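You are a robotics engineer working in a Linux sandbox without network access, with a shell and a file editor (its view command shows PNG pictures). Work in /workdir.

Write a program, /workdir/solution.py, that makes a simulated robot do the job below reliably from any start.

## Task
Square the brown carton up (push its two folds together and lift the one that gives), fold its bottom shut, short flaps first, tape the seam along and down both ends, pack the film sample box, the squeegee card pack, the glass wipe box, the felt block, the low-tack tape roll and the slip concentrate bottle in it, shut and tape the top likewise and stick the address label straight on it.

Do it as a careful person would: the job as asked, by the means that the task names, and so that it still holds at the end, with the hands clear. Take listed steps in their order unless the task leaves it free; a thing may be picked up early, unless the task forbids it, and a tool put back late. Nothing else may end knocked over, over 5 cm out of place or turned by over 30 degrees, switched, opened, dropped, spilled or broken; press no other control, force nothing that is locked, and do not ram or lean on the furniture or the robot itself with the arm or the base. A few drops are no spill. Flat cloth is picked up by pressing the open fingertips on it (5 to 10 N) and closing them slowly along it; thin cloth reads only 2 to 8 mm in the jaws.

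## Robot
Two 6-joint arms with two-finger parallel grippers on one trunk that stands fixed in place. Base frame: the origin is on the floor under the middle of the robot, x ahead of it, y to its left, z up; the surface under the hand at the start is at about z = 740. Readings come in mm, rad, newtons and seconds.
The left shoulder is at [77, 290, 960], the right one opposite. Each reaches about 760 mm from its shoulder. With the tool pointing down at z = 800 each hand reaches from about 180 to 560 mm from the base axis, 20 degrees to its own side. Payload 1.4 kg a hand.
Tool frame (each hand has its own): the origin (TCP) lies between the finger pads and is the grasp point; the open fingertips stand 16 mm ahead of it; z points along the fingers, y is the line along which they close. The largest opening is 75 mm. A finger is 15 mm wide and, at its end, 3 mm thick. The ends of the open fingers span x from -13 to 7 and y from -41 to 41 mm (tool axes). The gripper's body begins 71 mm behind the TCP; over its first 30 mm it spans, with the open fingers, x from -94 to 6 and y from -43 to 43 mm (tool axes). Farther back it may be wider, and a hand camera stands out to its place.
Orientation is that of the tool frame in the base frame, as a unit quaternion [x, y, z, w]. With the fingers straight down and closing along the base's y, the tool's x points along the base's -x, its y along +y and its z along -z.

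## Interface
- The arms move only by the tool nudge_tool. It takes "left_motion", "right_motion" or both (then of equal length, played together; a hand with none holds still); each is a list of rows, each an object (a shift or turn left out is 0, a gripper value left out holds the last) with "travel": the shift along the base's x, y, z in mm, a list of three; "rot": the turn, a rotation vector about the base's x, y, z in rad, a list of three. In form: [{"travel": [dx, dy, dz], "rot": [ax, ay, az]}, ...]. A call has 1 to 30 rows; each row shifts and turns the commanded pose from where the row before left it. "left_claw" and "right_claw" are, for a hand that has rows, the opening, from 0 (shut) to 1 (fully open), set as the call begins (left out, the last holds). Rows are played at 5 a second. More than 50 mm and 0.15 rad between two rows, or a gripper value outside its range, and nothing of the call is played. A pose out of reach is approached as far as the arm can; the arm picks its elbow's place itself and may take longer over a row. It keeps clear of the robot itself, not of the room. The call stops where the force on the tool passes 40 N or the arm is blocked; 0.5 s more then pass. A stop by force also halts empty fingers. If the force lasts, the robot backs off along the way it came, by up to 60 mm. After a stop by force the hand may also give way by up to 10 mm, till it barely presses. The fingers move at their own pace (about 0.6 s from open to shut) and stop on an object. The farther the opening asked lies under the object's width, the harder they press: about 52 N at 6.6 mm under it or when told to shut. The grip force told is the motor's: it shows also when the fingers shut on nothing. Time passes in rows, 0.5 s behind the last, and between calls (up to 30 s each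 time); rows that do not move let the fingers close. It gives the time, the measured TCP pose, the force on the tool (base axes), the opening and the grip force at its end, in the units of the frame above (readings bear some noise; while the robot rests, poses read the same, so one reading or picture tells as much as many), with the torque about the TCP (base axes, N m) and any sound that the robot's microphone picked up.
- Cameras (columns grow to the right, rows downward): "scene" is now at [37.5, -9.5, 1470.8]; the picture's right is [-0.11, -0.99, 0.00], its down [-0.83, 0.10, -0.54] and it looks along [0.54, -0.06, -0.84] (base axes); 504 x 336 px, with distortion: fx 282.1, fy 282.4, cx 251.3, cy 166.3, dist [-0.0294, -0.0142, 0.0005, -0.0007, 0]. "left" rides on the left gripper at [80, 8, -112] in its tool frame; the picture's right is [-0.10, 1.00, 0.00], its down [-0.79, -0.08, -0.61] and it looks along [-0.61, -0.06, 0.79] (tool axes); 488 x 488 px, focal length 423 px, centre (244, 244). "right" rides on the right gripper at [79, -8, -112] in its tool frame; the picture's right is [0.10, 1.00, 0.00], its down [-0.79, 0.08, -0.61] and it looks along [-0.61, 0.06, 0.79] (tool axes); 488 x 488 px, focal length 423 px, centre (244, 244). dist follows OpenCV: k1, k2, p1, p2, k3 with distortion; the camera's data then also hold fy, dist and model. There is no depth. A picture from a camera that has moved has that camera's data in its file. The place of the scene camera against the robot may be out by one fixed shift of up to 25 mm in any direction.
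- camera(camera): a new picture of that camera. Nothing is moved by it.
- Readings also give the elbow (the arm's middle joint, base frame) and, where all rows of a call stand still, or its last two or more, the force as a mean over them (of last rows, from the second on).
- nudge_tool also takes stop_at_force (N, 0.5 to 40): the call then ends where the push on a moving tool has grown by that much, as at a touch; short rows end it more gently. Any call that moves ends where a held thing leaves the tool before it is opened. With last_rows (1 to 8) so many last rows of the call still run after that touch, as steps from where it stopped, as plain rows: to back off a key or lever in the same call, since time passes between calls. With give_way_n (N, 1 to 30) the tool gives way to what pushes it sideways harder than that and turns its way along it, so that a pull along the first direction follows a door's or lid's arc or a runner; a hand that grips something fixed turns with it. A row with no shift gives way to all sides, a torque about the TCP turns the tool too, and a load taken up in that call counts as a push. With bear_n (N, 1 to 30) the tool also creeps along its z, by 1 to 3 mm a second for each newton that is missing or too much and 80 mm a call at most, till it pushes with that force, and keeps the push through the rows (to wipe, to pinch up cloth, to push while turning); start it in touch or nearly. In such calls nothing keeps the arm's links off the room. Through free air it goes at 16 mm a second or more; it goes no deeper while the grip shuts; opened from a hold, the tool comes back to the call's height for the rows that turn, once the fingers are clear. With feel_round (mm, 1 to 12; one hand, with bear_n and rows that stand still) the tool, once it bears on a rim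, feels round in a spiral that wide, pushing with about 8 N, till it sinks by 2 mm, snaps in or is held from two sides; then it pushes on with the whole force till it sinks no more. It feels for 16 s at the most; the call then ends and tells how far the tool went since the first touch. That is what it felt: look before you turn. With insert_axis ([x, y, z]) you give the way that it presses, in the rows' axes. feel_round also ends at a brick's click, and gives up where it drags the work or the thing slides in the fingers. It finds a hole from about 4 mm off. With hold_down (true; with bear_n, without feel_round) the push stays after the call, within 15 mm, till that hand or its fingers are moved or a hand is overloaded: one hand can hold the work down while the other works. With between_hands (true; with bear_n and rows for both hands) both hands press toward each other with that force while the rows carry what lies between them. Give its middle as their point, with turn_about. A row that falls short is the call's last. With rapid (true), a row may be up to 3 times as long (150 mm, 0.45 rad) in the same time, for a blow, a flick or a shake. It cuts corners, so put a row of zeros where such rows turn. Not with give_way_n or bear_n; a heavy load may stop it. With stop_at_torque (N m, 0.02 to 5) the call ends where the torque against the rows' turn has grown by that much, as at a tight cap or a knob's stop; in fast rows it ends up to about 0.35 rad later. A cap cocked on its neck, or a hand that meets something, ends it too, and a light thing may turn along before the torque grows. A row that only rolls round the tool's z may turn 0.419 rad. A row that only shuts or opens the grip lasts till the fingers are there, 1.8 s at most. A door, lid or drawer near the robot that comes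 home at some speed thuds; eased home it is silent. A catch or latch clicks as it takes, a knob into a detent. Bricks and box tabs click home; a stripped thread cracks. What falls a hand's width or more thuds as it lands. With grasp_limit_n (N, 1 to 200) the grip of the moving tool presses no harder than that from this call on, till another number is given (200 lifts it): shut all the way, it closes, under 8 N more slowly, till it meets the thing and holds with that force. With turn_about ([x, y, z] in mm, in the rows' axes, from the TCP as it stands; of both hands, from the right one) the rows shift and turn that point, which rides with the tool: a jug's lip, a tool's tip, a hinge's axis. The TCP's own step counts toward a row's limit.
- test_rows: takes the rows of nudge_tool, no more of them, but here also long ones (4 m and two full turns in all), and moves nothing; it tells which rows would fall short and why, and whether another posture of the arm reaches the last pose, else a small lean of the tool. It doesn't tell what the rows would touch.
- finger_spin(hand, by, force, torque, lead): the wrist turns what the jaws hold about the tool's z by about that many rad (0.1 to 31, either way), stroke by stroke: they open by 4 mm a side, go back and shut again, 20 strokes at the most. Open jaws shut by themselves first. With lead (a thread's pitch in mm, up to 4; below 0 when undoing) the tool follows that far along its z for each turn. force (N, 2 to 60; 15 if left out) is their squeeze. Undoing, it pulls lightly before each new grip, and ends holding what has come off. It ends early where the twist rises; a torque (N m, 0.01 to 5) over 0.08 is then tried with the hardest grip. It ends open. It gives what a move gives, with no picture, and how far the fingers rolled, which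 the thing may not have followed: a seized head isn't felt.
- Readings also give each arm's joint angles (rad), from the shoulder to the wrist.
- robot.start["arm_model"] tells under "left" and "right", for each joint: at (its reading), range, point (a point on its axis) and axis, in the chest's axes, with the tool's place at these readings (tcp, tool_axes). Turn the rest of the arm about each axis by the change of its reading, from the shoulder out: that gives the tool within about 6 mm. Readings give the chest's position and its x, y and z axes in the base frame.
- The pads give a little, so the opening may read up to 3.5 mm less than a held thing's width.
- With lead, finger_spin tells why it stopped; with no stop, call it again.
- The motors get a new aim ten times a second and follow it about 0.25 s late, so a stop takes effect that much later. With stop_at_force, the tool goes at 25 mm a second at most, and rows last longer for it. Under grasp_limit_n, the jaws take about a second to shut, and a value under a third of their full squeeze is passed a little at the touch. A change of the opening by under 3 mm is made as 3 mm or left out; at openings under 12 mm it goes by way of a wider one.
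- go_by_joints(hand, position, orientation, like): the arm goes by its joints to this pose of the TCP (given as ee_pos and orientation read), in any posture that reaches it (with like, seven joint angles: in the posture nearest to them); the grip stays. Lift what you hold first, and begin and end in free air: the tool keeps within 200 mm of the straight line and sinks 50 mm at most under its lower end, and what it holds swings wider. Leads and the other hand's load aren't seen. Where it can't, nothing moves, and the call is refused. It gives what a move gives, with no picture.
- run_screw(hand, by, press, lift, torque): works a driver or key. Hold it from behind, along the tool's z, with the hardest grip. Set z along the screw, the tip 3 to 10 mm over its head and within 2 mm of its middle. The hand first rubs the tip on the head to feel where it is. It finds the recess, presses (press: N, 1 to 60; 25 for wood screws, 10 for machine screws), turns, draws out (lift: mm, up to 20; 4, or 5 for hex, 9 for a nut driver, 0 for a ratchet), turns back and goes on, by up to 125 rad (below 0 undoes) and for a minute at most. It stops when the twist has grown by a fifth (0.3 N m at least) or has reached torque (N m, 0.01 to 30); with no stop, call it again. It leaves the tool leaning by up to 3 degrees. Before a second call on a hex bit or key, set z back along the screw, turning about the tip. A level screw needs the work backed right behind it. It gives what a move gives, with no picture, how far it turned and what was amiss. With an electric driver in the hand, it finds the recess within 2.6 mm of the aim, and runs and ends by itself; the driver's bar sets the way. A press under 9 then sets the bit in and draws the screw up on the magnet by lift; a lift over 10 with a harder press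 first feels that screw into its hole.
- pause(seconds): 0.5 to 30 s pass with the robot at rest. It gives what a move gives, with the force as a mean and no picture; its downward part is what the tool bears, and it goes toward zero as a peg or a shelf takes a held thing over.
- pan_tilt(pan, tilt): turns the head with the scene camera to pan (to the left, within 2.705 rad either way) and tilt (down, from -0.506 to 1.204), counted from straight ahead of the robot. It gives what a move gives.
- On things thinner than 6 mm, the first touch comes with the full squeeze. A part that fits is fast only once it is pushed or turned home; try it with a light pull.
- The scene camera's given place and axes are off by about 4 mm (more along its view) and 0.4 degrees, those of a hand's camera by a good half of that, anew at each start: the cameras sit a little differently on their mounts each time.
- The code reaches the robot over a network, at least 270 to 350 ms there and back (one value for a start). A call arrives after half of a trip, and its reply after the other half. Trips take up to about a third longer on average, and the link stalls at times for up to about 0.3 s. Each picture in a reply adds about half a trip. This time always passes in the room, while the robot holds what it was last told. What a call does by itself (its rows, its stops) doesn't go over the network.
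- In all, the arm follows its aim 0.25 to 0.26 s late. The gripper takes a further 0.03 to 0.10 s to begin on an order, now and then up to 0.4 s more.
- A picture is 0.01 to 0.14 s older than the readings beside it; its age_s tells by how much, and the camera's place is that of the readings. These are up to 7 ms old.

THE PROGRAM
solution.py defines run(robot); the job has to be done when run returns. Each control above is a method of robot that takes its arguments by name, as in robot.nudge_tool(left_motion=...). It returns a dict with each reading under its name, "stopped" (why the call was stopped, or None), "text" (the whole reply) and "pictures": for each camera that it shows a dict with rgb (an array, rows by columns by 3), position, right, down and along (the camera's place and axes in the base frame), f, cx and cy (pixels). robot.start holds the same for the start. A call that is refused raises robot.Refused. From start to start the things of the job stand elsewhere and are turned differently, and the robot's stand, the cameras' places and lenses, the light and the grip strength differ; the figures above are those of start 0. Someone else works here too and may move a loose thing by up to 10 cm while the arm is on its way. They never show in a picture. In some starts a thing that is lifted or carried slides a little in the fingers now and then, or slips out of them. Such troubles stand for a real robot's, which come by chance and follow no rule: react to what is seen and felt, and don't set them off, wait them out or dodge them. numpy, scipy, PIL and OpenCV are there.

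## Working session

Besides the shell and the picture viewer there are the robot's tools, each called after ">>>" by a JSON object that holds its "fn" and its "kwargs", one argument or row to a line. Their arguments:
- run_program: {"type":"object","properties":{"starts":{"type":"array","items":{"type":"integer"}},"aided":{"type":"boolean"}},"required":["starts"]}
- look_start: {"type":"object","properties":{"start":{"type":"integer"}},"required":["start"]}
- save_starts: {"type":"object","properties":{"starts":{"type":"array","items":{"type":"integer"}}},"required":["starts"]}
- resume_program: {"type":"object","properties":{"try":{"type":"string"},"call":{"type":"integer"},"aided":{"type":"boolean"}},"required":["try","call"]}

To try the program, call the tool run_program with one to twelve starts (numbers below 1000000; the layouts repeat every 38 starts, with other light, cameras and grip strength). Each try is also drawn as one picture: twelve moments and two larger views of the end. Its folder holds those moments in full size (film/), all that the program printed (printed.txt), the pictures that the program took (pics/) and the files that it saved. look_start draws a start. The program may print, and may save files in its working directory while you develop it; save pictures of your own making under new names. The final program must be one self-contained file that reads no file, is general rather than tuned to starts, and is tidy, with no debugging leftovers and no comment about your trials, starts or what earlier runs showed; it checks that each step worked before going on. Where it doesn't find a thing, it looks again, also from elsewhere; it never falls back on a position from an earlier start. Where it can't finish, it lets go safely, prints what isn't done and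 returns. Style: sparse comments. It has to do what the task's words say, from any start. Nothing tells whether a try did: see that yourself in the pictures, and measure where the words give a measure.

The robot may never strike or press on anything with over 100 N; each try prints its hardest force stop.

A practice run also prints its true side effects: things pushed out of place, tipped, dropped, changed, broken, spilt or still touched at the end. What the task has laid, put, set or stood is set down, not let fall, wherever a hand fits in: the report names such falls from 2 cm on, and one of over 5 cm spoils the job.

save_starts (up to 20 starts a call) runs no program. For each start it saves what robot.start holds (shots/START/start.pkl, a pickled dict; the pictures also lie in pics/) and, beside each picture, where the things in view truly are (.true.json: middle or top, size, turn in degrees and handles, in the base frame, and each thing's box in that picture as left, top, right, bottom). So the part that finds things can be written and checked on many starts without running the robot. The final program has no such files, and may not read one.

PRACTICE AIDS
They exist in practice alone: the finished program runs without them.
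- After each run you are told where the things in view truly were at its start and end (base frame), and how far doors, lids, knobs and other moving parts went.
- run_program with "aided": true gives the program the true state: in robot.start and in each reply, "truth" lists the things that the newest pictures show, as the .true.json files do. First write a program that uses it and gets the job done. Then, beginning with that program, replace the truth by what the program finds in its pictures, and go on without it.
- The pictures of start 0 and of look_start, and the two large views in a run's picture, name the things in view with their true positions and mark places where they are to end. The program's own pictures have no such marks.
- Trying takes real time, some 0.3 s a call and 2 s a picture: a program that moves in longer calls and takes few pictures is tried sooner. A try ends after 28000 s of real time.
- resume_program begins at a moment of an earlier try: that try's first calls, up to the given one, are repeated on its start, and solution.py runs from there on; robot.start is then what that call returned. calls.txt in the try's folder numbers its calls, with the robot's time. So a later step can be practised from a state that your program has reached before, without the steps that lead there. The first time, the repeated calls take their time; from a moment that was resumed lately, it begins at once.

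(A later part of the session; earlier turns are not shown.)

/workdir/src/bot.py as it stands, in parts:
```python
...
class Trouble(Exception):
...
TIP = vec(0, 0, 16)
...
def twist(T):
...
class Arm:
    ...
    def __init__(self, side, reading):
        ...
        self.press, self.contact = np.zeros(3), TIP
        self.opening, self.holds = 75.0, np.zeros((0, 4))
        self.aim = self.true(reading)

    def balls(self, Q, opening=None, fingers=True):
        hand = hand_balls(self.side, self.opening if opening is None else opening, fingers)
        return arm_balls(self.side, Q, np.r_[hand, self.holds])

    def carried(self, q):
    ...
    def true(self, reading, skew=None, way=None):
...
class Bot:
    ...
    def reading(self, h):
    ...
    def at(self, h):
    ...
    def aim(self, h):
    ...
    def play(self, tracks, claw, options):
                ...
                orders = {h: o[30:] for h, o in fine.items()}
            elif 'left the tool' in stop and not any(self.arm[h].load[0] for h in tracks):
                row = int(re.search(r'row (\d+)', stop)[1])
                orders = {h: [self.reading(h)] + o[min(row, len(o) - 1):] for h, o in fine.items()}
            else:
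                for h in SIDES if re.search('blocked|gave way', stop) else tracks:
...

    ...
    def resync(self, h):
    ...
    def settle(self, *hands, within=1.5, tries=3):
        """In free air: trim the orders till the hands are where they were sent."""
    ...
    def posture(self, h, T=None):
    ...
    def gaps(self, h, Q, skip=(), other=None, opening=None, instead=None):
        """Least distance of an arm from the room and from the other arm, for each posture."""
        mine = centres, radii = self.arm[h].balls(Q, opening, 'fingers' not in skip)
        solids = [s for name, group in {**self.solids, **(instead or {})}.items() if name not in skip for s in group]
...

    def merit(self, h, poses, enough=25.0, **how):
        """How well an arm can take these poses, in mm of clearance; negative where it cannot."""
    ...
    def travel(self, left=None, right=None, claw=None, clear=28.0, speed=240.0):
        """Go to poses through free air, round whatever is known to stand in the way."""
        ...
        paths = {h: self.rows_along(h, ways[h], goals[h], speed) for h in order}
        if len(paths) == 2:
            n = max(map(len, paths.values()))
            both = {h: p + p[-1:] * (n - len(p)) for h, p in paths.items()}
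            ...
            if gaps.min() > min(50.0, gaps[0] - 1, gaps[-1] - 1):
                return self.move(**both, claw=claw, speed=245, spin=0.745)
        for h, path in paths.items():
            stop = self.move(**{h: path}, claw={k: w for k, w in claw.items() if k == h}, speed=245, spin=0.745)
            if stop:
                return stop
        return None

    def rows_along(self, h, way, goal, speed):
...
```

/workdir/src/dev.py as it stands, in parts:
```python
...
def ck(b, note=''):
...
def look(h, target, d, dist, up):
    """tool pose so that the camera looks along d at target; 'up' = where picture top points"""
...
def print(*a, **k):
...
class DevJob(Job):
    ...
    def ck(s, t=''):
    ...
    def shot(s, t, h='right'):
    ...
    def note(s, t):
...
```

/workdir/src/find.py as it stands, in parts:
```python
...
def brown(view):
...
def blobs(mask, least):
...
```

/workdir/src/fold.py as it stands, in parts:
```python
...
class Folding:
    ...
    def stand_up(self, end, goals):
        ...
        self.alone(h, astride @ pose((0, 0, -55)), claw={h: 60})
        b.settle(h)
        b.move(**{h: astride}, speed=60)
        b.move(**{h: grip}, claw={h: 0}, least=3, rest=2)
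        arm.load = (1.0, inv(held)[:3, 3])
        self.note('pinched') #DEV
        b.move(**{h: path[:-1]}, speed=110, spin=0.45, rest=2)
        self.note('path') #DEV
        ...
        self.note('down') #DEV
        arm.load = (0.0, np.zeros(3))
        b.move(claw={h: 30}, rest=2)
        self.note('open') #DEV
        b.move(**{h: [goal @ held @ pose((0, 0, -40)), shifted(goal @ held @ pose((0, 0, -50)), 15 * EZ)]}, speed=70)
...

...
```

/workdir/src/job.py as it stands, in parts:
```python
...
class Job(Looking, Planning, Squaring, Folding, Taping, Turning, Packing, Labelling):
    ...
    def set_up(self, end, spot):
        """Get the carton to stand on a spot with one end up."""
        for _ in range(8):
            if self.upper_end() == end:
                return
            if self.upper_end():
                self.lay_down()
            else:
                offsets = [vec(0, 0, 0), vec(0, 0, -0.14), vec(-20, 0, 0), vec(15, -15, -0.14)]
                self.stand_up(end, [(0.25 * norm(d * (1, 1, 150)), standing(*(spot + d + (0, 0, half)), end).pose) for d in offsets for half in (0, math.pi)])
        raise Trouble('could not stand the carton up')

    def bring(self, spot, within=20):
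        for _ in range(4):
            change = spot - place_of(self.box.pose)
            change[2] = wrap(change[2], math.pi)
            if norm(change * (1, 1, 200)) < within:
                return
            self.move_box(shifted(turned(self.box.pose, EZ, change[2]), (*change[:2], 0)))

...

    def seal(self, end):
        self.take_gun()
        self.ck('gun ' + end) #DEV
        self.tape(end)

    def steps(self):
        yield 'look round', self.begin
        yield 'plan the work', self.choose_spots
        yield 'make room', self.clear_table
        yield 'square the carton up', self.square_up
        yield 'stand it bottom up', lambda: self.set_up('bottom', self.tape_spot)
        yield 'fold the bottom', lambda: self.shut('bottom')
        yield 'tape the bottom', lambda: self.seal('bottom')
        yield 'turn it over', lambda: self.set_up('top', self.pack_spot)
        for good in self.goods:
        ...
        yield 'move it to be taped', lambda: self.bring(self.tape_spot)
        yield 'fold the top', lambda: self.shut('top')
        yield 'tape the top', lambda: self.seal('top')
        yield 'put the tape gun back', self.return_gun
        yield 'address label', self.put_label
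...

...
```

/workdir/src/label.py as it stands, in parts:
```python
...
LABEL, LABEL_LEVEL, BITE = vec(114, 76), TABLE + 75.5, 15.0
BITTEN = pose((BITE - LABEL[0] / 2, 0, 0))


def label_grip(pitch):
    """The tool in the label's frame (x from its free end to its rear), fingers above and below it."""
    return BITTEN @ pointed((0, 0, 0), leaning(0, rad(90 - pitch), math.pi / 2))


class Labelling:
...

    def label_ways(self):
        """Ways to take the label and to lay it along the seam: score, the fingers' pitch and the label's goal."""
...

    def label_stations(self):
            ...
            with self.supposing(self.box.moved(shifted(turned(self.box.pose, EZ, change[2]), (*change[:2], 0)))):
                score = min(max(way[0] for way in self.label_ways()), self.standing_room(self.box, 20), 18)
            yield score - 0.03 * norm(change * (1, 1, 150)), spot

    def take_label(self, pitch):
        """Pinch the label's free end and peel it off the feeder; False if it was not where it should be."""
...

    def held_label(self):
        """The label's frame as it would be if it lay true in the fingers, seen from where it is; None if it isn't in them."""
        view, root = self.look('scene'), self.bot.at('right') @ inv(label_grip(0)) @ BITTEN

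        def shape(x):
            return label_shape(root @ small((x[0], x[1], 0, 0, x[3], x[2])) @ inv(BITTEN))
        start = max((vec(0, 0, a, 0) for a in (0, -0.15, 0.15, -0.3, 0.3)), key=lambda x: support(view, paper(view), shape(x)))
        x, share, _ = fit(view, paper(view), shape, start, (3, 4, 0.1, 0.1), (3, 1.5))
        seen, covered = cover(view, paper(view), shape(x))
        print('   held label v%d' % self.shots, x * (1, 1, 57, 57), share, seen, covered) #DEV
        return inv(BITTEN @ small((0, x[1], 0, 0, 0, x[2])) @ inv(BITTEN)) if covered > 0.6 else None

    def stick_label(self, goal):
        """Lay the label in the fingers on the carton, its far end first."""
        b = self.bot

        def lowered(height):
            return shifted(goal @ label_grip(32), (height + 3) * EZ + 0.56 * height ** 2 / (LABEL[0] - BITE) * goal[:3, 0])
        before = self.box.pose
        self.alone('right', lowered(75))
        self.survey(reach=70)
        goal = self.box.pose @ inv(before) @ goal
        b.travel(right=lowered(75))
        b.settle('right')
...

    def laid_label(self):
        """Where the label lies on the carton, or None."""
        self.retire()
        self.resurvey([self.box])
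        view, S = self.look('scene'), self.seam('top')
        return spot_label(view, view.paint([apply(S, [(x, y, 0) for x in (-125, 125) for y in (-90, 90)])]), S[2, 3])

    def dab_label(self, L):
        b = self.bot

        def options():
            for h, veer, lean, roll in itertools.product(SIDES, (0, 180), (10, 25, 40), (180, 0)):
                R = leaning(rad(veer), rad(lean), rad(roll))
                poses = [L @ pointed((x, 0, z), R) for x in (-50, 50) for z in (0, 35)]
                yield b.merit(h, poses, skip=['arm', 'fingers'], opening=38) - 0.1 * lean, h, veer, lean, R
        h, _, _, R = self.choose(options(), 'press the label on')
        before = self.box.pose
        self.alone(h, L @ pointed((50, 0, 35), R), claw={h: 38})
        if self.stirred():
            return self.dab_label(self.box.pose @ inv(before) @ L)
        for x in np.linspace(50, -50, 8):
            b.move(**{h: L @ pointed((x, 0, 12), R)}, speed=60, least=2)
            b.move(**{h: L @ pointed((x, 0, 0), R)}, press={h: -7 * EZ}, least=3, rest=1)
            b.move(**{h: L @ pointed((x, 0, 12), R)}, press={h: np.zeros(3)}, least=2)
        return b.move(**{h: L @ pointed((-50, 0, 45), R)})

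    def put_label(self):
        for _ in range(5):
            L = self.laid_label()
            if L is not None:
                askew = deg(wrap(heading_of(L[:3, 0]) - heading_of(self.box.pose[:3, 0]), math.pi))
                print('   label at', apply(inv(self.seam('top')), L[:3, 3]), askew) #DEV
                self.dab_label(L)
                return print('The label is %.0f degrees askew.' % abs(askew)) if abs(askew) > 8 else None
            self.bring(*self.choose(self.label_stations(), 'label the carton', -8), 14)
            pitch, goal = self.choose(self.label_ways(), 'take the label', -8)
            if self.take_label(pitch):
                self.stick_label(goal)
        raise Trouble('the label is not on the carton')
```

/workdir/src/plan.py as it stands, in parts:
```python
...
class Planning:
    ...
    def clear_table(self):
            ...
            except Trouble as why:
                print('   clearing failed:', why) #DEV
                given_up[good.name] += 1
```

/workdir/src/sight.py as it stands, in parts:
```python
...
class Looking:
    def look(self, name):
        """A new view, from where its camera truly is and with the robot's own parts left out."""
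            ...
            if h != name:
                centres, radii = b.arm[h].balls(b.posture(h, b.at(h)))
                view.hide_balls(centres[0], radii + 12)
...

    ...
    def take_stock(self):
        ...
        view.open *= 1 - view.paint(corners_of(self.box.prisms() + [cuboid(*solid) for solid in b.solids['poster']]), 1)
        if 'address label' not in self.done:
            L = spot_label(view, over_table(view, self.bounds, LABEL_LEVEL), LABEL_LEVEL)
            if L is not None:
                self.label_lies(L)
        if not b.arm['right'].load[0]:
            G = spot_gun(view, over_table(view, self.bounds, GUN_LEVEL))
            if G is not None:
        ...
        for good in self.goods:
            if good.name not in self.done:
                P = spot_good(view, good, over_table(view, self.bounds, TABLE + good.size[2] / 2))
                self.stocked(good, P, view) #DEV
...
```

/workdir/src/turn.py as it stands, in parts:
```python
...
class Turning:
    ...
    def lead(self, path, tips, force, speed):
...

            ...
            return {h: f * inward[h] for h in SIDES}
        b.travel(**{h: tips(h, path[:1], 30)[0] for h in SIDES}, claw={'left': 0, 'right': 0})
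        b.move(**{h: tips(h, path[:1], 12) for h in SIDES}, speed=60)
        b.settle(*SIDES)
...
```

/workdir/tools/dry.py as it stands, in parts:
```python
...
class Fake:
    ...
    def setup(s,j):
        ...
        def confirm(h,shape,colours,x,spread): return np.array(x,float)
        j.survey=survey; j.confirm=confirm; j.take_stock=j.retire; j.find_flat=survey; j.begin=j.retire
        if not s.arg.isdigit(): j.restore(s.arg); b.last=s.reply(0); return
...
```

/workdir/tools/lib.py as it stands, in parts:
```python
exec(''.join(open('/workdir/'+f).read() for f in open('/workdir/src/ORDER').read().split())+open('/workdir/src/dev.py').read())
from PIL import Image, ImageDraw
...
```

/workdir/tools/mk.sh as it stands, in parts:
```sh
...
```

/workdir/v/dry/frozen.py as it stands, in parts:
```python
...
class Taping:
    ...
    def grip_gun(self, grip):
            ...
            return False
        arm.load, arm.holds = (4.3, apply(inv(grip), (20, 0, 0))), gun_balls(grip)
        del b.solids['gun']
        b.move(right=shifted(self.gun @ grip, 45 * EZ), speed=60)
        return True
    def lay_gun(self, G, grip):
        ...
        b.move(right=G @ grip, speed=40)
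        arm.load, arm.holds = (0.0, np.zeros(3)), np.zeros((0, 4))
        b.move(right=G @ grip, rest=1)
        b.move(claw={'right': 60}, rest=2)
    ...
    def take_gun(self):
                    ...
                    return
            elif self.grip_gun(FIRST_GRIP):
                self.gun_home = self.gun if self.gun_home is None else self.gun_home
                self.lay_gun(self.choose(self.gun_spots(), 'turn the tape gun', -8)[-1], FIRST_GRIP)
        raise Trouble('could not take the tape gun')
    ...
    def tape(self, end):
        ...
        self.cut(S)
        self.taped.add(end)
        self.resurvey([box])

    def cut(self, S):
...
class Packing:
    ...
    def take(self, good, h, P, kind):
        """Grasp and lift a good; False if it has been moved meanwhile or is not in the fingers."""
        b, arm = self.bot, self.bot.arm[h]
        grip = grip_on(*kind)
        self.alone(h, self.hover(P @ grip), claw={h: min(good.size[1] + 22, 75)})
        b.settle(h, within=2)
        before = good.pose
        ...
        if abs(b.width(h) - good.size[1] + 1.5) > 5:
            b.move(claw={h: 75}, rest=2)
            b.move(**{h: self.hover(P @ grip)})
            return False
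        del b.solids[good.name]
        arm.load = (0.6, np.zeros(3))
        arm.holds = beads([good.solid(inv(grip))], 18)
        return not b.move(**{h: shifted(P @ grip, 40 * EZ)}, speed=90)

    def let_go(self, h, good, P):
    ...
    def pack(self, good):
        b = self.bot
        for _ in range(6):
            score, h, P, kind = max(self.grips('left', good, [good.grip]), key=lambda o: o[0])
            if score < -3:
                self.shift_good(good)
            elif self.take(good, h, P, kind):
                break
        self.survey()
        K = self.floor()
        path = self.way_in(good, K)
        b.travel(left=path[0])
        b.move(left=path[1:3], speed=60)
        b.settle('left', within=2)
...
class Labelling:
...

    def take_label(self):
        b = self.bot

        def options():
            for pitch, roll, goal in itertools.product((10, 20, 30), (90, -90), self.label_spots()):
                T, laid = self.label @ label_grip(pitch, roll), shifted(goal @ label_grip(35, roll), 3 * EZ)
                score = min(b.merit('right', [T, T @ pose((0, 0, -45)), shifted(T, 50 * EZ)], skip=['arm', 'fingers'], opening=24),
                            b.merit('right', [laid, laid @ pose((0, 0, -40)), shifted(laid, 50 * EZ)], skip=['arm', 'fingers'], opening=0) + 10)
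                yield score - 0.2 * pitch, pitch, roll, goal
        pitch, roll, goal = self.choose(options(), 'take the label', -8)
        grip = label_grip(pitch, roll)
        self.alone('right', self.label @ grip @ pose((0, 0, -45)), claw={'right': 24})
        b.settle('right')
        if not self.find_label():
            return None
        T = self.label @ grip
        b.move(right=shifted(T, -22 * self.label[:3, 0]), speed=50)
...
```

```bash
cd /workdir; tools/e <<'E'
sub('bot','''        self.opening, self.holds = 75.0, np.zeros((0, 4))
        self.aim = self.true(reading)
''','''        self.opening, self.holds, self.taken = 75.0, np.zeros((0, 4)), None
        self.aim = self.true(reading)

    def grasp(self, weight, centre, holds, opening):
        """Note a thing as held, with the pose and opening at which it can be set down again."""
        self.load, self.holds, self.taken = (weight, centre), holds, (self.aim, opening)

    def release(self):
        self.load, self.holds, self.taken = (0.0, np.zeros(3)), np.zeros((0, 4)), None
''')
sub('bot','''            elif 'left the tool' in stop and not any(self.arm[h].load[0] for h in tracks):
                row = int(re.search(r'row (\\d+)', stop)[1])
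                orders = {h: [self.reading(h)] + o[min(row, len(o) - 1):] for h, o in fine.items()}
''','''            elif 'left the tool' in stop:
                lost = [h for h in tracks if self.arm[h].taken and OTHER[h] + ' hand' not in stop]
                if lost:
                    self.arm[lost[0]].release()
                    for h in tracks:
                        self.resync(h)
                    raise Trouble('a thing slipped out of the %s hand' % lost[0])
                row = int(re.search(r'row (\\d+)', stop)[1])
                orders = {h: [self.reading(h)] + o[min(row, len(o) - 1):] for h, o in fine.items()}
''')
sub('bot','''                return self.move(**both, claw=claw, speed=245, spin=0.745)
        for h, path in paths.items():
            stop = self.move(**{h: path}, claw={k: w for k, w in claw.items() if k == h}, speed=245, spin=0.745)
            if stop:
                return stop
        return None
''','''                moves = [both]
        for move in moves:
            stop = self.move(**move, claw={h: w for h, w in claw.items() if h in move}, speed=245, spin=0.745)
            if stop:
                raise Trouble('an arm was stopped on its way: ' + stop)
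''')
sub('bot','''        if len(paths) == 2:
''','''        moves = [{h: path} for h, path in paths.items()]
        if len(paths) == 2:
''')
sub('fold','''        arm.load = (1.0, inv(held)[:3, 3])
        self.note('pinched') #DEV
''','''        self.note('pinched w%.1f' % b.width(h)) #DEV
        if not 0.8 < b.width(h) < 7:
            b.move(claw={h: 60}, rest=2)
            b.move(**{h: astride @ pose((0, 0, -55))})
            raise Trouble('the flap is not in the fingers')
        arm.grasp(1.0, inv(held)[:3, 3], arm.holds, 60)
''')
sub('fold','''        arm.load = (0.0, np.zeros(3))
        b.move(claw={h: 30}, rest=2)
''','''        arm.release()
        b.move(claw={h: 30}, rest=2)
''')
sub('fold','''        b.settle(h)
        b.move(**{h: astride}, speed=60)
''','''        if self.stirred():
            return
        b.settle(h)
        b.move(**{h: astride}, speed=60)
''')
sub('turn','''        b.travel(**{h: tips(h, path[:1], 30)[0] for h in SIDES}, claw={'left': 0, 'right': 0})
''','''        self.together(**{h: tips(h, path[:1], 30)[0] for h in SIDES}, claw={'left': 0, 'right': 0})
        if self.stirred():
            return
''')
sub('tape','''        arm.load, arm.holds = (4.3, apply(inv(grip), (20, 0, 0))), gun_balls(grip)
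        del b.solids['gun']
''','''        arm.grasp(4.3, apply(inv(grip), (20, 0, 0)), gun_balls(grip), 60)
        self.gun_home = self.gun if self.gun_home is None else self.gun_home
        del b.solids['gun']
''')
sub('tape','''        arm.load, arm.holds = (0.0, np.zeros(3)), np.zeros((0, 4))
''','''        arm.release()
''')
sub('tape','''                self.gun_home = self.gun if self.gun_home is None else self.gun_home
                self.lay_gun(self.choose''','''                self.lay_gun(self.choose''')
sub('tape','''            if self.grip_gun(FIRST_GRIP):
                self.lay_gun(self.gun_home, FIRST_GRIP)
''','''            grip = max((FIRST_GRIP, WORK_GRIP), key=lambda g: min(self.gun_merit(G, g) for G in (self.gun, self.gun_home)))
            if self.grip_gun(grip):
                self.lay_gun(self.gun_home, grip)
''')
sub('pack','''        arm.load = (0.6, np.zeros(3))
        arm.holds = beads([good.solid(inv(grip))], 18)
        return not b.move(**{h: shifted(P @ grip, 40 * EZ)}, speed=90)
''','''        arm.grasp(0.6, np.zeros(3), beads([good.solid(inv(grip))], 18), min(good.size[1] + 22, 75))
        b.move(**{h: shifted(P @ grip, 40 * EZ)}, speed=90)
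        return True
''')
sub('pack','''        b, arm = self.bot, self.bot.arm[h]
        arm.load, arm.holds = (0.0, np.zeros(3)), np.zeros((0, 4))
        b.move(claw={h: good.size[1] + 8}, rest=2, grasp_limit_n=200)
''','''        self.bot.arm[h].release()
        self.bot.move(claw={h: good.size[1] + 8}, rest=2, grasp_limit_n=200)
''')
sub('pack','''            b.move(claw={h: 75}, rest=2)
            b.move(**{h: self.hover(P @ grip)})
''','''            b.move(claw={h: 75}, rest=2, grasp_limit_n=200)
            b.move(**{h: self.hover(P @ grip)})
''')
sub('pack','''        for _ in range(6):
            score, h, P, kind = max(self.grips('left', good, [good.grip]), key=lambda o: o[0])
            if score < -3:
                self.shift_good(good)
            elif self.take(good, h, P, kind):
                break
        self.survey()
        K = self.floor()
        path = self.way_in(good, K)
        b.travel(left=path[0])
''','''        for _ in range(8):
            self.bring(self.pack_spot, 40)
            score, h, P, kind = max(self.grips('left', good, [good.grip]), key=lambda o: o[0])
            if score < -3:
                self.shift_good(good)
            elif self.take(good, h, P, kind):
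                break
        else:
            raise Trouble('could not take the ' + good.name)
        self.survey()
        K = self.floor()
        path = self.way_in(good, K)
        b.travel(left=path[0])
        self.shot('carried', 'left') #DEV
        if self.stirred():
            raise Trouble('the carton has been moved')
''')
sub('plan','''                print('   clearing failed:', why) #DEV
''','''                print('   clearing failed:', why) #DEV
                self.recover()
''')
sub('sight','''            self.retire()
            if not self.survey(flaps, 100, guesses):
                raise Trouble('lost sight of the carton')
''','''            self.retire()
            if not self.survey(flaps, 100, guesses) and not self.survey(flaps, 60, self.attitudes()):
                raise Trouble('lost sight of the carton')

    def attitudes(self):
        """Guesses at how an opened carton may rest where the most brown is, with its top as nearly as before as may be."""
        box, view = self.box, self.look('scene')
        solid = cv2.morphologyEx(brown(view) * over_table(view, self.bounds, TABLE + 60), cv2.MORPH_OPEN, np.ones((7, 7)))
        guesses = [box]
        for blob in blobs(solid, 1500)[:1]:
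            for yaw, tip in itertools.product(np.radians(range(0, 180, 36)), (np.eye(3), LYING)):
                ways = [rot(EZ, yaw + half) @ tip @ rot(EY, over) for half in (0, math.pi) for over in (0, math.pi)]
                R = max(ways, key=lambda R: np.trace(R.T @ box.pose[:3, :3]) + 2 * R[:, 2] @ box.pose[:3, 2])
                guesses.append(box.moved(pose(view.on_level(blob, TABLE + 90).mean(0), R)).settled())
        return guesses
''')
sub('sight','''        else:
            self.survey(reach=70)
''','''        else:
            self.resurvey([self.box])
''')
sub('sight','''        if not b.arm['right'].load[0]:
''','''        if not b.arm['right'].taken:
''')
sub('sight','''            if good.name not in self.done:
''','''            if good.name not in self.done and (good.name in b.solids or not b.arm['left'].taken):
''')
redef('job','seal','''    def seal(self, end):
        self.shut(end)
        self.bring(self.tape_spot, 25)
        self.take_gun()
        self.ck('gun ' + end) #DEV
        self.tape(end)
        self.inspect()
        if min(self.box.flaps[wall, end] for wall in LONG) < rad(72):
            raise Trouble('the tape does not hold the %s shut' % end)
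        self.box.flaps.update({(wall, end): math.pi / 2 for wall in RIM})
        self.taped.add(end)
        self.mind_carton()
''')
sub('tape','''        self.taped.add(end)
        self.resurvey([box])
''','')
sub('job','''        yield 'fold the bottom', lambda: self.shut('bottom')
        yield 'tape the bottom', lambda: self.seal('bottom')
''','''        yield 'fold and tape the bottom', lambda: self.seal('bottom')
''')
sub('job','''        yield 'fold the top', lambda: self.shut('top')
        yield 'tape the top', lambda: self.seal('top')
''','''        yield 'fold and tape the top', lambda: self.seal('top')
''')
redef('job','work','''    def hands_off(self):
        """Stop pushing, set down whatever is held and back off a little."""
        b = self.bot
        b.move(press={h: np.zeros(3) for h in SIDES}, least=3)
        for h, arm in b.arm.items():
            arm.contact = TIP
            if arm.taken:
                T, opening = arm.taken
                with contextlib.suppress(Trouble):
                    b.travel(**{h: shifted(T, 40 * EZ)}, speed=160)
                with contextlib.suppress(Trouble):
                    b.move(**{h: [shifted(T, 40 * EZ), T]}, speed=50)
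                arm.release()
                b.move(claw={h: opening}, rest=2, grasp_limit_n=200)
            T = b.aim(h)
            ways = [shifted(T, up * EZ - back * T[:3, 2]) for up, back in ((45, 25), (60, 0), (15, 50), (0, 0))]
            b.move(**{h: max(ways, key=lambda U: b.merit(h, [blend(T, U, 0.5), U]))}, speed=70)

    def recover(self):
        self.hands_off()
        self.take_stock() if self.done else self.retire()

    def work(self, until=None):
        """Do the steps in turn, each in several attempts if need be; gives the names of those not done."""
        for name, step in self.steps():
            for attempt in range(6 * (name not in self.done)):
                try:
                    if attempt:
                        self.recover()
                    step()
                except (Trouble, self.bot.robot.Refused) as why:
                    print('%s: %s' % (name, why))
                    self.troubled(name, why, attempt) #DEV
                else:
                    self.done.append(name)
                    self.tried.clear()
                    self.ck(name) #DEV
                    break
            if name not in self.done:
                self.hands_off()
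                break
            if name == until: break #DEV
        return [name for name, _ in self.steps() if name not in self.done]
''')
E
cat >> src/dev.py <<'E'
    def troubled(s, name, why, attempt):
        if s.fake: raise why
        builtins.print('TROUBLE %.0fs' % s.bot.last['time_s'], name, str(why)[:90]); s.ck('trouble')
        if attempt >= MAXTRY[0]: raise RuntimeError('too many')
MAXTRY = [3]
E
cat > exp/full.py <<'E'
UNTIL=None
def run(robot):
    j=DevJob(robot)
    if j.done: patch(j)
    try:
        left=j.work(getattr(robot,'until',None) if j.fake else UNTIL)
        if not j.fake: builtins.print('left:',left[:2]); after(j)
    except Exception as e:
        if j.fake: raise
        import traceback; print(traceback.format_exc()[-700:]); builtins.print('FAILED after', j.done[-1:], repr(e)[:100])
E
cat > exp/patch.py <<'E'
def patch(j):
    j.done=[{'tape the top':'fold and tape the top','tape the bottom':'fold and tape the bottom'}.get(n,n) for n in j.done]
def after(j):
    b=j.bot; S=j.seam('top')
    for h,s in (('right',-1),('left',1),('right',1),('left',-1)):
        target=apply(S,(113*s,0,-50)); n=S[:3,0]*s
        c=[]
        for R in Rotation.random(6000,np.random.default_rng(0)).as_matrix():
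            d=R@camera_mount(h)[:3,:3]@unit((0,-0.2,1))
            if d@n<-0.35 and d[2]<-0.2:
                T=peering(h,target,R,300)
                if solve_arm(h,T)[1]>0.1 and b.merit(h,[T],40)>25: c.append((-d@n,T))
        if c and not getattr(j,'seen%d'%(s+1),0):
            j.alone(h,max(c,key=lambda o:o[0])[1]); j.look(h); print('END',s,h,'v%d'%j.shots); j.retire(); setattr(j,'seen%d'%(s+1),1)
E
tools/mk.sh exp/full.py; grep -n "def shot" -A3 src/dev.py | cut -c1-400; sed -i "s/^        j.survey=survey; j.confirm=confirm;/        j.held_label=lambda: setattr(s,'stuck',1) or np.eye(4); j.laid_label=lambda: j.retire() or (j.seam('top')@pose((0,29,0)) if getattr(s,'stuck',0) else None); j.survey=survey; j.confirm=confirm;/" tools/dry.py
python3 - <<'E'
import re
s=open('/workdir/src/dev.py').read()
s=re.sub(r"        b = s.bot; s.look\(h\); x = things\(b.last\).get\('address label'\).*\n","        b = s.bot; s.look(h); print('   ' + t, 'v%d' % s.shots, 'w', b.width(h))\n",s)
open('/workdir/src/dev.py','w').write(s)
E
tools/mk.sh exp/full.py; python3 tools/dry.py runs/063*/ck_1282*.pkl; grep -n "1282\.\|1283\." runs/063*/calls.txt | cut -c1-100; tail -2 runs/063*/calls.txt | cut -c1-100
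```

```text
207:    def shot(s, t, h='right'):
208-        if s.fake: return
209-        b = s.bot; s.look(h); x = things(b.last).get('address label'); print(t, 'v%d' % s.shots, 'e', b.error(h).round(), 'F', b.push(h).round(), 'w', b.width(h), x and (x['centre'], x['yaw'], x['tilt'], x['foot_top_z']))
210-    def note(s, t):
== runs/063_start15/ck_1282.8_-0.806_396.3_put-the-tape-gun-back.pkl
   choose label the carton [12.2]
   choose move the carton [34.6]
   choose take the label [13.7, 30]
   label at [ 0. 29.  0.] 0.0
   choose press the label on [24.0, 'right', 180, 10]
CK address label 96s cpu 5
CK clear the hands 100s cpu 5
dry: 49 calls, 100 s sim, 4.5 s cpu
613:613 1282.8 s nudge_tool
614:614 1283.2 s camera
613 1282.8 s nudge_tool
614 1283.2 s camera
```

>>> {"fn": "resume_program", "kwargs": {
  "try": "063",
  "call": 614,
  "aided": true
}}

```text
refused: try: one of 055_start10, 055_start7, 055_start8, 056_start33, 056_start15, 057_start15, 058_start15, 059_start15, 060_start15, 061_start15, 062_start15, 063_start15
```

>>> {"fn": "resume_program", "kwargs": {
  "try": "063_start15",
  "call": 614,
  "aided": true
}}

```text
start 15: the program ran to its end; ended at 1396 s after 73 calls; force stops 0; side effects: none; picture: runs/064_start15/film.png
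truly, at the start (base frame, mm): brown carton middle [445.0, 35.0, 742.0], turned -90.0 degrees; film sample box middle [599.0, 401.0, 758.0], turned -113.0 degrees; brown carton inside top [400.0, 35.0, 818.0], turned -90.0 degrees; squeegee card pack middle [481.0, 327.0, 749.0], turned 11.0 degrees; glass wipe box middle [629.0, 127.0, 754.0], turned 49.0 degrees; felt block middle [365.0, 252.0, 752.0], turned 155.0 degrees; low-tack tape roll middle [314.0, 398.0, 749.0], turned 112.0 degrees; slip concentrate bottle middle [697.0, 279.0, 775.0], turned -142.0 degrees; brown carton left bottom flap middle [360.0, 70.0, 748.0], turned to 0.0 degrees (shut 90.0, open 0.0); brown carton back bottom flap middle [356.0, -115.0, 751.0], turned to 0.0 degrees (shut 90.0, open 0.0); brown carton front bottom flap middle [356.0, 35.0, 742.0], turned to 0.0 degrees (shut 90.0, open 0.0); brown carton left wall middle [445.0, 70.0, 748.0], turned to 2.0 degrees (shut 90.0, open 0.0); brown carton back wall middle [445.0, -115.0, 751.0], turned to 178.0 degrees (shut 90.0, open 0.0); brown carton left top flap middle [530.0, 70.0, 748.0], turned to 0.0 degrees (shut 90.0, open 0.0); brown carton front top flap middle [534.0, 35.0, 742.0], turned to 0.0 degrees (shut 90.0, open 0.0); brown carton back top flap middle [534.0, -115.0, 751.0], turned to 0.0 degrees (shut 90.0, open 0.0)
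truly, at the end (base frame, mm): brown carton middle [465.0, 21.0, 792.0], turned -34.0 degrees; film sample box middle [378.0, -51.0, 765.0], turned -34.0 degrees; squeegee card pack middle [421.0, -19.0, 755.0], turned -34.0 degrees; slip concentrate bottle middle [439.0, -28.0, 798.0], turned -172.0 degrees; address label middle [519.0, -485.0, 744.0], turned -59.0 degrees; red tape gun middle [467.0, -397.0, 769.0], turned 0.0 degrees; brown carton back wall middle [380.0, -107.0, 792.0], turned to 90.3 degrees (shut 90.0, open 0.0)
truly, parts that move: brown carton left bottom flap turns from 90 (shut) to 0 (open) degrees: 0 at the start, -0.7 to 110.6 on the way, 89.7 at the end; brown carton back bottom flap turns from 90 (shut) to 0 (open) degrees: 0 at the start, -16.3 to 90.3 on the way, 90 at the end; brown carton front bottom flap turns from 90 (shut) to 0 (open) degrees: 0 at the start, -0.1 to 90.4 on the way, 90 at the end; brown carton left wall turns from 90 (shut) to 0 (open) degrees: 2 at the start, 2 to 90 on the way, 89.7 at the end; brown carton back wall turns from 90 (shut) to 0 (open) degrees: 178 at the start, 85.6 to 178 on the way, 90.3 at the end; brown carton left top flap turns from 90 (shut) to 0 (open) degrees: 0 at the start, -0.3 to 122.4 on the way, 90 at the end; brown carton front top flap turns from 90 (shut) to 0 (open) degrees: 0 at the start, -13 to 90.3 on the way, 90.3 at the end; brown carton back top flap turns from 90 (shut) to 0 (open) degrees: 0 at the start, 0 to 90.3 on the way, 90.1 at the end
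TROUBLE 1340s address label the label is not in the fingers
TROUBLE 1379s address label found no way to label the carton
TROUBLE 1386s address label found no way to label the carton
TROUBLE 1393s address label found no way to label the carton
FAILED after ['put the tape gun back'] RuntimeError('too many')
```

```bash
cd /workdir; tools/lg 64 | cut -c1-200 | head -40; cat tools/vv.py | head -30 | cut -c1-200
```

```text
resume /workdir/runs/063_start15/ck_1282.8_-0.806_396.3_put-the-tape-gun-back.pkl
survey v1 1286s 0.94 0.99 78 at 405,-85,794 y-36 sh90 | err [-1 -1 2] r[0 0 0] sh1
 choose label the carton [12.2]
 choose move the carton [34.6]
survey v3 1295s 0.92 0.99 76 at 405,-85,794 y-36 sh90 | err [-1 -1 2] r[0 0 0] sh1
 clasped 1304s box 414,-85,792 yaw-36 sh90 Bt90 Ft90 Lt90 | l e-1,0,-1 F4,4,-1 r e0,1,3 F0,-1,-3 
 tips 1305s box 418,-66,792 yaw-37 sh90 Bt90 Ft90 Lt90 | l e-3,-3,-5 F4,3,-1 
 tips 1307s box 422,-43,792 yaw-34 sh90 Bt90 Ft90 Lt90 | l e-2,-2,-4 F3,4,-1 
survey v4 1311s 0.94 0.99 78 at 413,-43,794 y-33 sh90 | err [-2 0 2] r[0 0 0] sh1
survey v4 1311s 0.94 0.99 78 at 413,-43,794 y-33 sh90 | err [-2 0 2] r[0 0 0] sh1
survey v4 1311s 0.94 0.99 78 at 413,-43,794 y-33 sh90 | err [-2 0 2] r[0 0 0] sh1
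 choose take the label [13.7, 30]
 confirm v5 0.92 0.99 [ 620. -285. 816.]
survey v6 1335s 0.86 0.97 29 at 413,-41,794 y-31 sh90 | err [-1 2 2] r[0 0 3] sh1
 held label v7 [0. 0. 0. 0.] 0.0 0.0 0.0
address label: the label is not in the fingers
CK trouble 1340s call +31
survey v9 1349s 0.95 0.99 83 at 413,-43,794 y-33 sh90
 poster [726.8, 30.36, -0.0, 0.51, 422.26, 304.76]
survey v10 1349s 0.94 0.99 83 at 413,-43,794 y-33 sh90
 choose label the carton [13.7]
 choose take the label [11.9, 36]
 confirm v12 0.26 0.84 [ 855. -117. 816.]
survey v14 1364s 0.95 0.99 83 at 413,-43,794 y-33 sh90
 poster [726.69, 30.36, -0.0, 0.51, 422.23, 304.76]
survey v15 1364s 0.95 0.99 83 at 413,-43,794 y-33 sh90
 choose label the carton [13.7]
 choose take the label [11.3, 22]
 confirm v17 0.60 0.63 [ 640. -273. 816.]
survey v19 1379s 0.95 0.99 82 at 413,-43,794 y-33 sh90
 poster [726.79, 30.37, -0.0, 0.51, 422.24, 304.77]
survey v20 1379s 0.95 0.99 83 at 413,-43,794 y-33 sh90
 best -187.13521358478556
address label: found no way to label the carton
CK trouble 1379s call +59
survey v23 1386s 0.95 0.99 82 at 413,-43,794 y-33 sh90
 poster [726.79, 30.37, -0.0, 0.51, 422.25, 304.76]
survey v24 1386s 0.95 0.99 82 at 413,-43,794 y-33 sh90
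 best -187.1245268891317
address label: found no way to label the carton
"""vv.py RUN n n n [-t] [-m] : crops of saved views round the carton -> v/a.png (t: true box overlay, m: mask)"""
import sys,glob,os
exec(open('/workdir/tools/lib.py').read())
def loadv(run,n):
    d=pickle.load(open(glob.glob('/workdir/runs/%03d_*'%int(run))[0]+'/v%03d.pkl'%int(n),'rb')) if str(run).isdigit() else pickle.load(open('%s/v%03d.pkl'%(run,int(n)),'rb'))
    P=d['pose']; v=View(dict(rgb=d['rgb'],right=P[:3,0],along=P[:3,2],position=P[:3,3],f=d['focal'][0],fy=d['focal'][1],cx=d['centre'][0],cy=d['centre'][1],dist=d['dist']))
    v.open=np.unpackbits(d['open'])[:v.open.size].reshape(v.open.shape).astype(np.float32); v.d=d
    v.box=None
    if d['box']: v.box=Carton(None,0); v.box.__dict__.update(d['box'])
    B,th=box_true({'truth':list(d['truth'].values())}); v.true=None
    if B is not None:
        v.true=Carton(d['gauge']@B,th); v.known=[]
        if v.box: v.true.flaps.update(v.box.flaps)
        for k in v.true.flaps:
            x=d['truth'].get('brown carton %s %s flap'%k)
            if x: v.true.flaps[k]=rad(x['now']); v.known.append(k)
    return v
def edges(parts):
    out=[]
    for p in parts:
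        c=p.corners()
        out+=[(c[a],c[b]) for a,b,_,_ in p.edges()] if isinstance(p,Prism) else [tuple(c)]
    return out
def crop(v,centre,s,half=70,parts=(),mask=False,gamma=0.8):
    im=cv2.resize((255*(v.rgb/255)**gamma).astype(np.uint8),None,fx=s,fy=s,interpolation=cv2.INTER_CUBIC)
    if mask:
        m=cv2.resize(v.open,None,fx=s,fy=s,interpolation=cv2.INTER_NEAREST)<0.5; im[m]=(im[m]*0.6+(0,0,80)).astype(np.uint8)
    for p,col in parts: draw(v,edges(p),s,col,im)
    if centre is None: return im
    c=(v.project(centre)*s).astype(int); h=int(half*s); im=np.pad(im,((2*h,2*h),(2*h,2*h),(0,0)))
```

```bash
cd /workdir; python3 - <<'E'
import pickle,cv2,numpy as np
ims=[]
for n in (5,6,7,9):
    d=pickle.load(open('/workdir/runs/064_start15/v%03d.pkl'%n,'rb')); im=d['rgb']
    print(n,d['truth'].get('address label'),d['w'])
    im=cv2.resize(im,(480,480)) if im.shape[0]>400 else cv2.resize(im[40:280,200:440],(480,480),interpolation=cv2.INTER_CUBIC)
    ims.append(im)
cv2.imwrite('v/a.png',np.vstack([np.hstack(ims[:2]),np.hstack(ims[2:])])[...,::-1])
E
grep '>>' runs/064*/log.txt | cut -c1-200
```

```text
5 {'name': 'address label', 'centre': [630.0, -285.0, 815.0], 'size': [76.0, 114.0, 0.0], 'yaw': -90.0, 'tilt': 0, 'foot_top_z': [814.0, 816.0]} {'left': 0.0, 'right': 26.1}
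6 {'name': 'address label', 'centre': [453.0, -33.0, 891.0], 'size': [76.0, 114.0, 0.0], 'yaw': -124.0, 'tilt': 45, 'foot_top_z': [852.0, 930.0]} {'left': 0.0, 'right': 0.4}
7 {'name': 'address label', 'centre': [455.0, -31.0, 893.0], 'size': [76.0, 114.0, 0.0], 'yaw': -121.0, 'tilt': 45, 'foot_top_z': [855.0, 931.0]} {'left': 0.0, 'right': 0.4}
9 {'name': 'address label', 'centre': [228.0, -464.0, 945.0], 'size': [76.0, 114.0, 0.0], 'yaw': 179.0, 'tilt': 91, 'foot_top_z': [880.0, 1009.0]} {'left': 0.0, 'right': 0.4}
```

View /workdir/v/a.png

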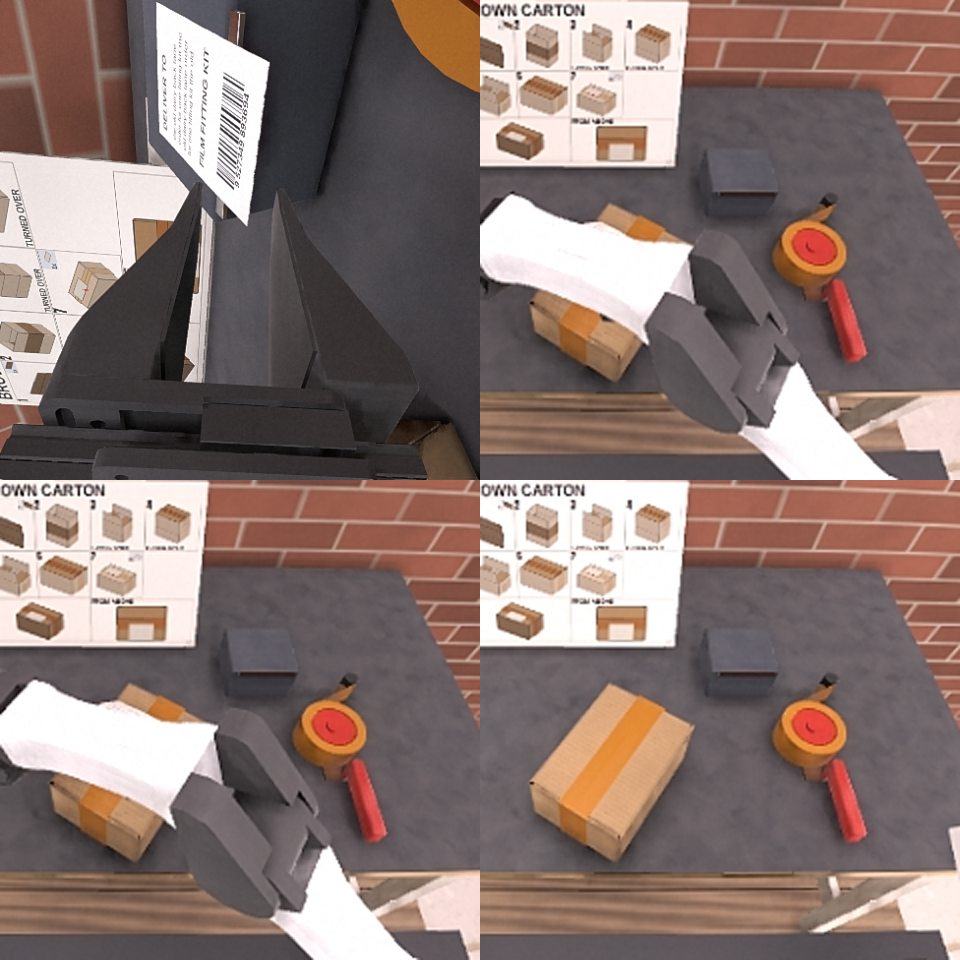

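```bash
cd /workdir; tools/e <<'E'
redef('sight','survey','''    def survey(self, flaps=False, reach=20.0, guesses=None, view=None):
        """Find the carton anew near where it should be, on request with its upper flaps' angles. False if it isn't there."""
        view = view or self.look('scene')
        if 'gun' in self.bot.solids:
            view.open *= 1 - view.paint(corners_of(gun_shape(self.gun)), 2)
        _, found, box = max((self.match(view, box, flaps, reach) for box in guesses or [self.box]), key=lambda m: m[0])
        if found:
            self.box.__dict__.update(box.__dict__)
        self.mind_carton()
        return found

    def vantage(self, h, points, distance=340.0):
        """A view of some points from above, taken with a hand's camera past the other arm and the carton."""
        b, target = self.bot, np.mean(points, 0)
        centres, radii = b.arm[OTHER[h]].balls(b.posture(OTHER[h]))

        def options():
            for k, R in enumerate(Rotation.random(4000, np.random.default_rng(0)).as_matrix()):
                T = peering(h, target, R, distance)
                eye = apply(T, camera_mount(h)[:3, 3])
                steep = (eye - target)[2] / distance
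                if steep > 0.55 and solve_arm(h, T)[1] > 0.15:
                    rays = np.linspace(points, [eye] * len(points), 20)[3:].reshape(-1, 3)
                    sight = min((np.linalg.norm(rays[:, None] - centres, axis=-1) - radii).min(), distances(rays, b.solids['carton']).min())
                    room = b.merit(h, [T], 45) - 25
                    yield min(room, sight, 15) + 15 * steep if room > 0 else -100, k, T
        b.travel(**{h: self.choose(options(), 'look from close by', -30)[-1]})
        return self.look(h)
''')
sub('sight','''        if 'address label' not in self.done:
''','''        if 'address label' not in self.done and not len(b.arm['right'].holds):
''')
sub('label','''BITTEN = pose((BITE - LABEL[0] / 2, 0, 0))
''','''BITTEN = pose((BITE - LABEL[0] / 2, 0, 0))


def drooping(along=0.0, across=0.0, turn=0.0, droop=rad(12)):
    """The label in the tool's frame as it hangs from the fingers."""
    return inv(label_grip(0)) @ BITTEN @ pose((along, across, 0), rot(EY, droop) @ rot(EZ, turn)) @ inv(BITTEN)
''')
redef('label','label_ways','''    def label_takes(self):
        for pitch in (22, 30, 36):
            T = self.label @ label_grip(pitch)
            poses = [T, T @ pose((0, 0, -45)), shifted(T, 85 * EZ - 50 * self.label[:3, 0])]
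            yield self.bot.merit('right', poses, skip=['arm', 'fingers'], opening=26) - 0.3 * abs(pitch - 30), pitch

    def label_goals(self):
        """Places along the seam, as seen from the carton, where the label can be laid."""
        for side, turn in itertools.product((1, -1), (0, math.pi)):
            goal = self.seam('top') @ pose((0, side * 29, 0), rot(EZ, turn))
            T = shifted(goal @ label_grip(35), 3 * EZ)
            poses = [T, T @ pose((0, 0, -40)), shifted(T, 80 * EZ)]
            yield self.bot.merit('right', poses, skip=['arm', 'fingers', 'load'], opening=12) + 8 + side, inv(self.box.pose) @ goal
''')
sub('label','''                score = min(max(way[0] for way in self.label_ways()), self.standing_room(self.box, 20), 18)
''','''                score = min(*[max(o[0] for o in ways) for ways in (self.label_takes(), self.label_goals())], self.standing_room(self.box, 20), 18)
''')
redef('label','take_label','''    def take_label(self):
        """Pinch the label's free end and peel it off the feeder."""
        b = self.bot
        grip = label_grip(*self.choose(self.label_takes(), 'take the label', -8))
        self.alone('right', self.label @ grip @ pose((0, 0, -45)), claw={'right': 26})
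        b.settle('right')
        if not self.find_label():
            return
        T, along = self.label @ grip, self.label[:3, 0]
        b.move(right=shifted(T, -22 * along), speed=50)
        b.settle('right')
        b.move(right=T, speed=40)
        b.move(claw={'right': 0}, rest=4)
        b.move(right=[shifted(T, up * EZ - back * along) for back, up in ((3, 12), (12, 30), (30, 55), (50, 85))], speed=25)
        b.arm['right'].holds = beads([block(drooping(), (-30, -38, -4), (57, 38, 4))], 20)
''')
redef('label','held_label','''    def held_label(self):
        """Look at the label in the fingers and at the carton under it; gives the label's shift and turn in them, or None."""
        T = self.bot.at('right')

        def shape(x):
            return label_shape(T @ drooping(*x))
        guess, holds = vec(0, 0, 0, rad(12)), self.bot.arm['right'].holds
        self.bot.arm['right'].holds = holds[:0]
        try:
            view = self.vantage('left', apply(T @ drooping(), [(x, y, 0) for x in (0, 57) for y in (-38, 38)]))
        finally:
            self.bot.arm['right'].holds = holds
        own = cv2.morphologyEx(view.white(), cv2.MORPH_CLOSE, np.ones((11, 11)))
        starts = [guess + (0, across, turn, 0) for across in (0, -10, 10) for turn in (0, -0.15, 0.15, -0.3, 0.3)]
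        x, share, _ = fit(view, own, shape, guess, (8, 8, 0.15, 0.12), (8, 4, 2), max(starts, key=lambda x: cover(view, own, shape(x))[0]))
        found = cover(view, own, shape(x))[1] > 0.6
        print('   held label v%d' % self.shots, x * (1, 1, 57, 57), share, cover(view, own, shape(x))) #DEV
        view.open *= 1 - view.paint(corners_of(shape(x)), 4)
        self.survey(reach=60, view=view)
        return inv(drooping(droop=0)) @ drooping(*x[:3], 0) if found else None
''')
redef('label','stick_label','''    def stick_label(self):
        """Lay the label in the fingers on the carton, its far end first."""
        b = self.bot
        spot, = self.choose(self.label_goals(), 'lay the label', -8)
        goal = self.box.pose @ spot

        def lowered(height):
            return shifted(goal @ label_grip(32), (height + 3) * EZ + 0.56 * height ** 2 / (LABEL[0] - BITE) * goal[:3, 0])
        self.alone('right', lowered(85))
        b.settle('right')
        slip = self.held_label()
        if slip is None:
            return b.arm['right'].release()
        goal = self.box.pose @ spot @ inv(slip)
        self.together(left=self.aside('left'), right=lowered(85))
        if self.stirred(15):
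            return None
        b.settle('right')
        b.arm['right'].release()
        b.move(right=[lowered(z) for z in (70, 52, 35, 20, 8, 3)], speed=25, rest=3)
        b.move(right=lowered(6), claw={'right': 12}, rest=4)
        b.move(right=shifted(lowered(6), -32 * goal[:3, 0]), speed=20)
        return b.move(right=shifted(lowered(6), 45 * EZ - 45 * goal[:3, 0]), speed=80)
''')
redef('label','put_label','''    def put_label(self):
        for _ in range(8):
            if len(self.bot.arm['right'].holds):
                self.stick_label()
                continue
            L = self.laid_label()
            if L is None:
                self.bring(*self.choose(self.label_stations(), 'label the carton', -8), 14)
                self.take_label()
            elif self.dab_label(L):
                askew = abs(deg(wrap(heading_of(L[:3, 0]) - heading_of(self.box.pose[:3, 0]), math.pi)))
                print('   label at', apply(inv(self.seam('top')), L[:3, 3]), askew) #DEV
                if askew > 8:
                    print('The label is %.0f degrees askew.' % askew)
                return
        raise Trouble('the label is not on the carton')
''')
sub('label','''        before = self.box.pose
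        self.alone(h, L @ pointed((50, 0, 35), R), claw={h: 38})
        if self.stirred():
            return self.dab_label(self.box.pose @ inv(before) @ L)
''','''        self.alone(h, L @ pointed((50, 0, 35), R), claw={h: 38})
        if self.stirred(15):
            return False
''')
sub('label','''        return b.move(**{h: L @ pointed((-50, 0, 45), R)})
''','''        b.move(**{h: L @ pointed((-50, 0, 45), R)})
        return True
''')
redef('job','stirred','''    def stirred(self, by=7.0):
        """Look whether the carton has been moved."""
        before = self.box.moved(self.box.pose)
        if not self.survey():
            self.take_stock()
            return True
        if abs(twist(inv(before.pose) @ self.box.pose) * (1, 1, 1, 120, 120, 120)).max() > by:
            return True
        self.box.__dict__.update(before.__dict__)
        self.mind_carton()
        return False
''')
sub('bot','''    def balls(self, Q, opening=None, fingers=True):
        hand = hand_balls(self.side, self.opening if opening is None else opening, fingers)
        return arm_balls(self.side, Q, np.r_[hand, self.holds])
''','''    def balls(self, Q, opening=None, skip=()):
        hand = hand_balls(self.side, self.opening if opening is None else opening, 'fingers' not in skip)
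        return arm_balls(self.side, Q, hand if 'load' in skip else np.r_[hand, self.holds])
''')
sub('bot','''self.arm[h].balls(Q, opening, 'fingers' not in skip)''','''self.arm[h].balls(Q, opening, skip)''')
sub('label','''        guess, holds = vec(0, 0, 0, rad(12)), self.bot.arm['right'].holds
        self.bot.arm['right'].holds = holds[:0]
        try:
            view = self.vantage('left', apply(T @ drooping(), [(x, y, 0) for x in (0, 57) for y in (-38, 38)]))
        finally:
            self.bot.arm['right'].holds = holds
''','''        guess = vec(0, 0, 0, rad(12))
        view = self.vantage('left', apply(T @ drooping(), [(x, y, 0) for x in (0, 57) for y in (-38, 38)]), ['load'])
''')
sub('sight','''    def vantage(self, h, points, distance=340.0):''','''    def vantage(self, h, points, skip=(), distance=340.0):''')
sub('sight','''        centres, radii = b.arm[OTHER[h]].balls(b.posture(OTHER[h]))
''','''        centres, radii = b.arm[OTHER[h]].balls(b.posture(OTHER[h]), skip=skip)
''')
sub('sight','''        return self.look(h)
''','''        return self.look(h, skip)
''')
sub('sight','''    def look(self, name):''','''    def look(self, name, skip=()):''')
sub('sight','''b.arm[h].balls(b.posture(h, b.at(h)))''','''b.arm[h].balls(b.posture(h, b.at(h)), skip=skip)''')
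E
sed -i "s/j.held_label=lambda: setattr(s,'stuck',1) or np.eye(4);/j.look=lambda *a: None; j.held_label=lambda: j.vantage('left',apply(b.aim('right')@drooping(),[(x,y,0) for x in (0,57) for y in (-38,38)]),['load']) or setattr(s,'stuck',1) or np.eye(4);/" tools/dry.py; python3 tools/dry.py runs/063*/ck_1282*.pkl
```

```text
== runs/063_start15/ck_1282.8_-0.806_396.3_put-the-tape-gun-back.pkl
   choose label the carton [16.5]
   choose move the carton [34.6]
   choose take the label [25.0, 30]
   choose lay the label [19.3]
   choose look from close by [27.8, 2246]
   choose press the label on [24.0, 'right', 180, 10]
   label at [ 0. 29.  0.] 0.0
CK address label 105s cpu 5
CK clear the hands 109s cpu 5
dry: 50 calls, 109 s sim, 4.7 s cpu
```

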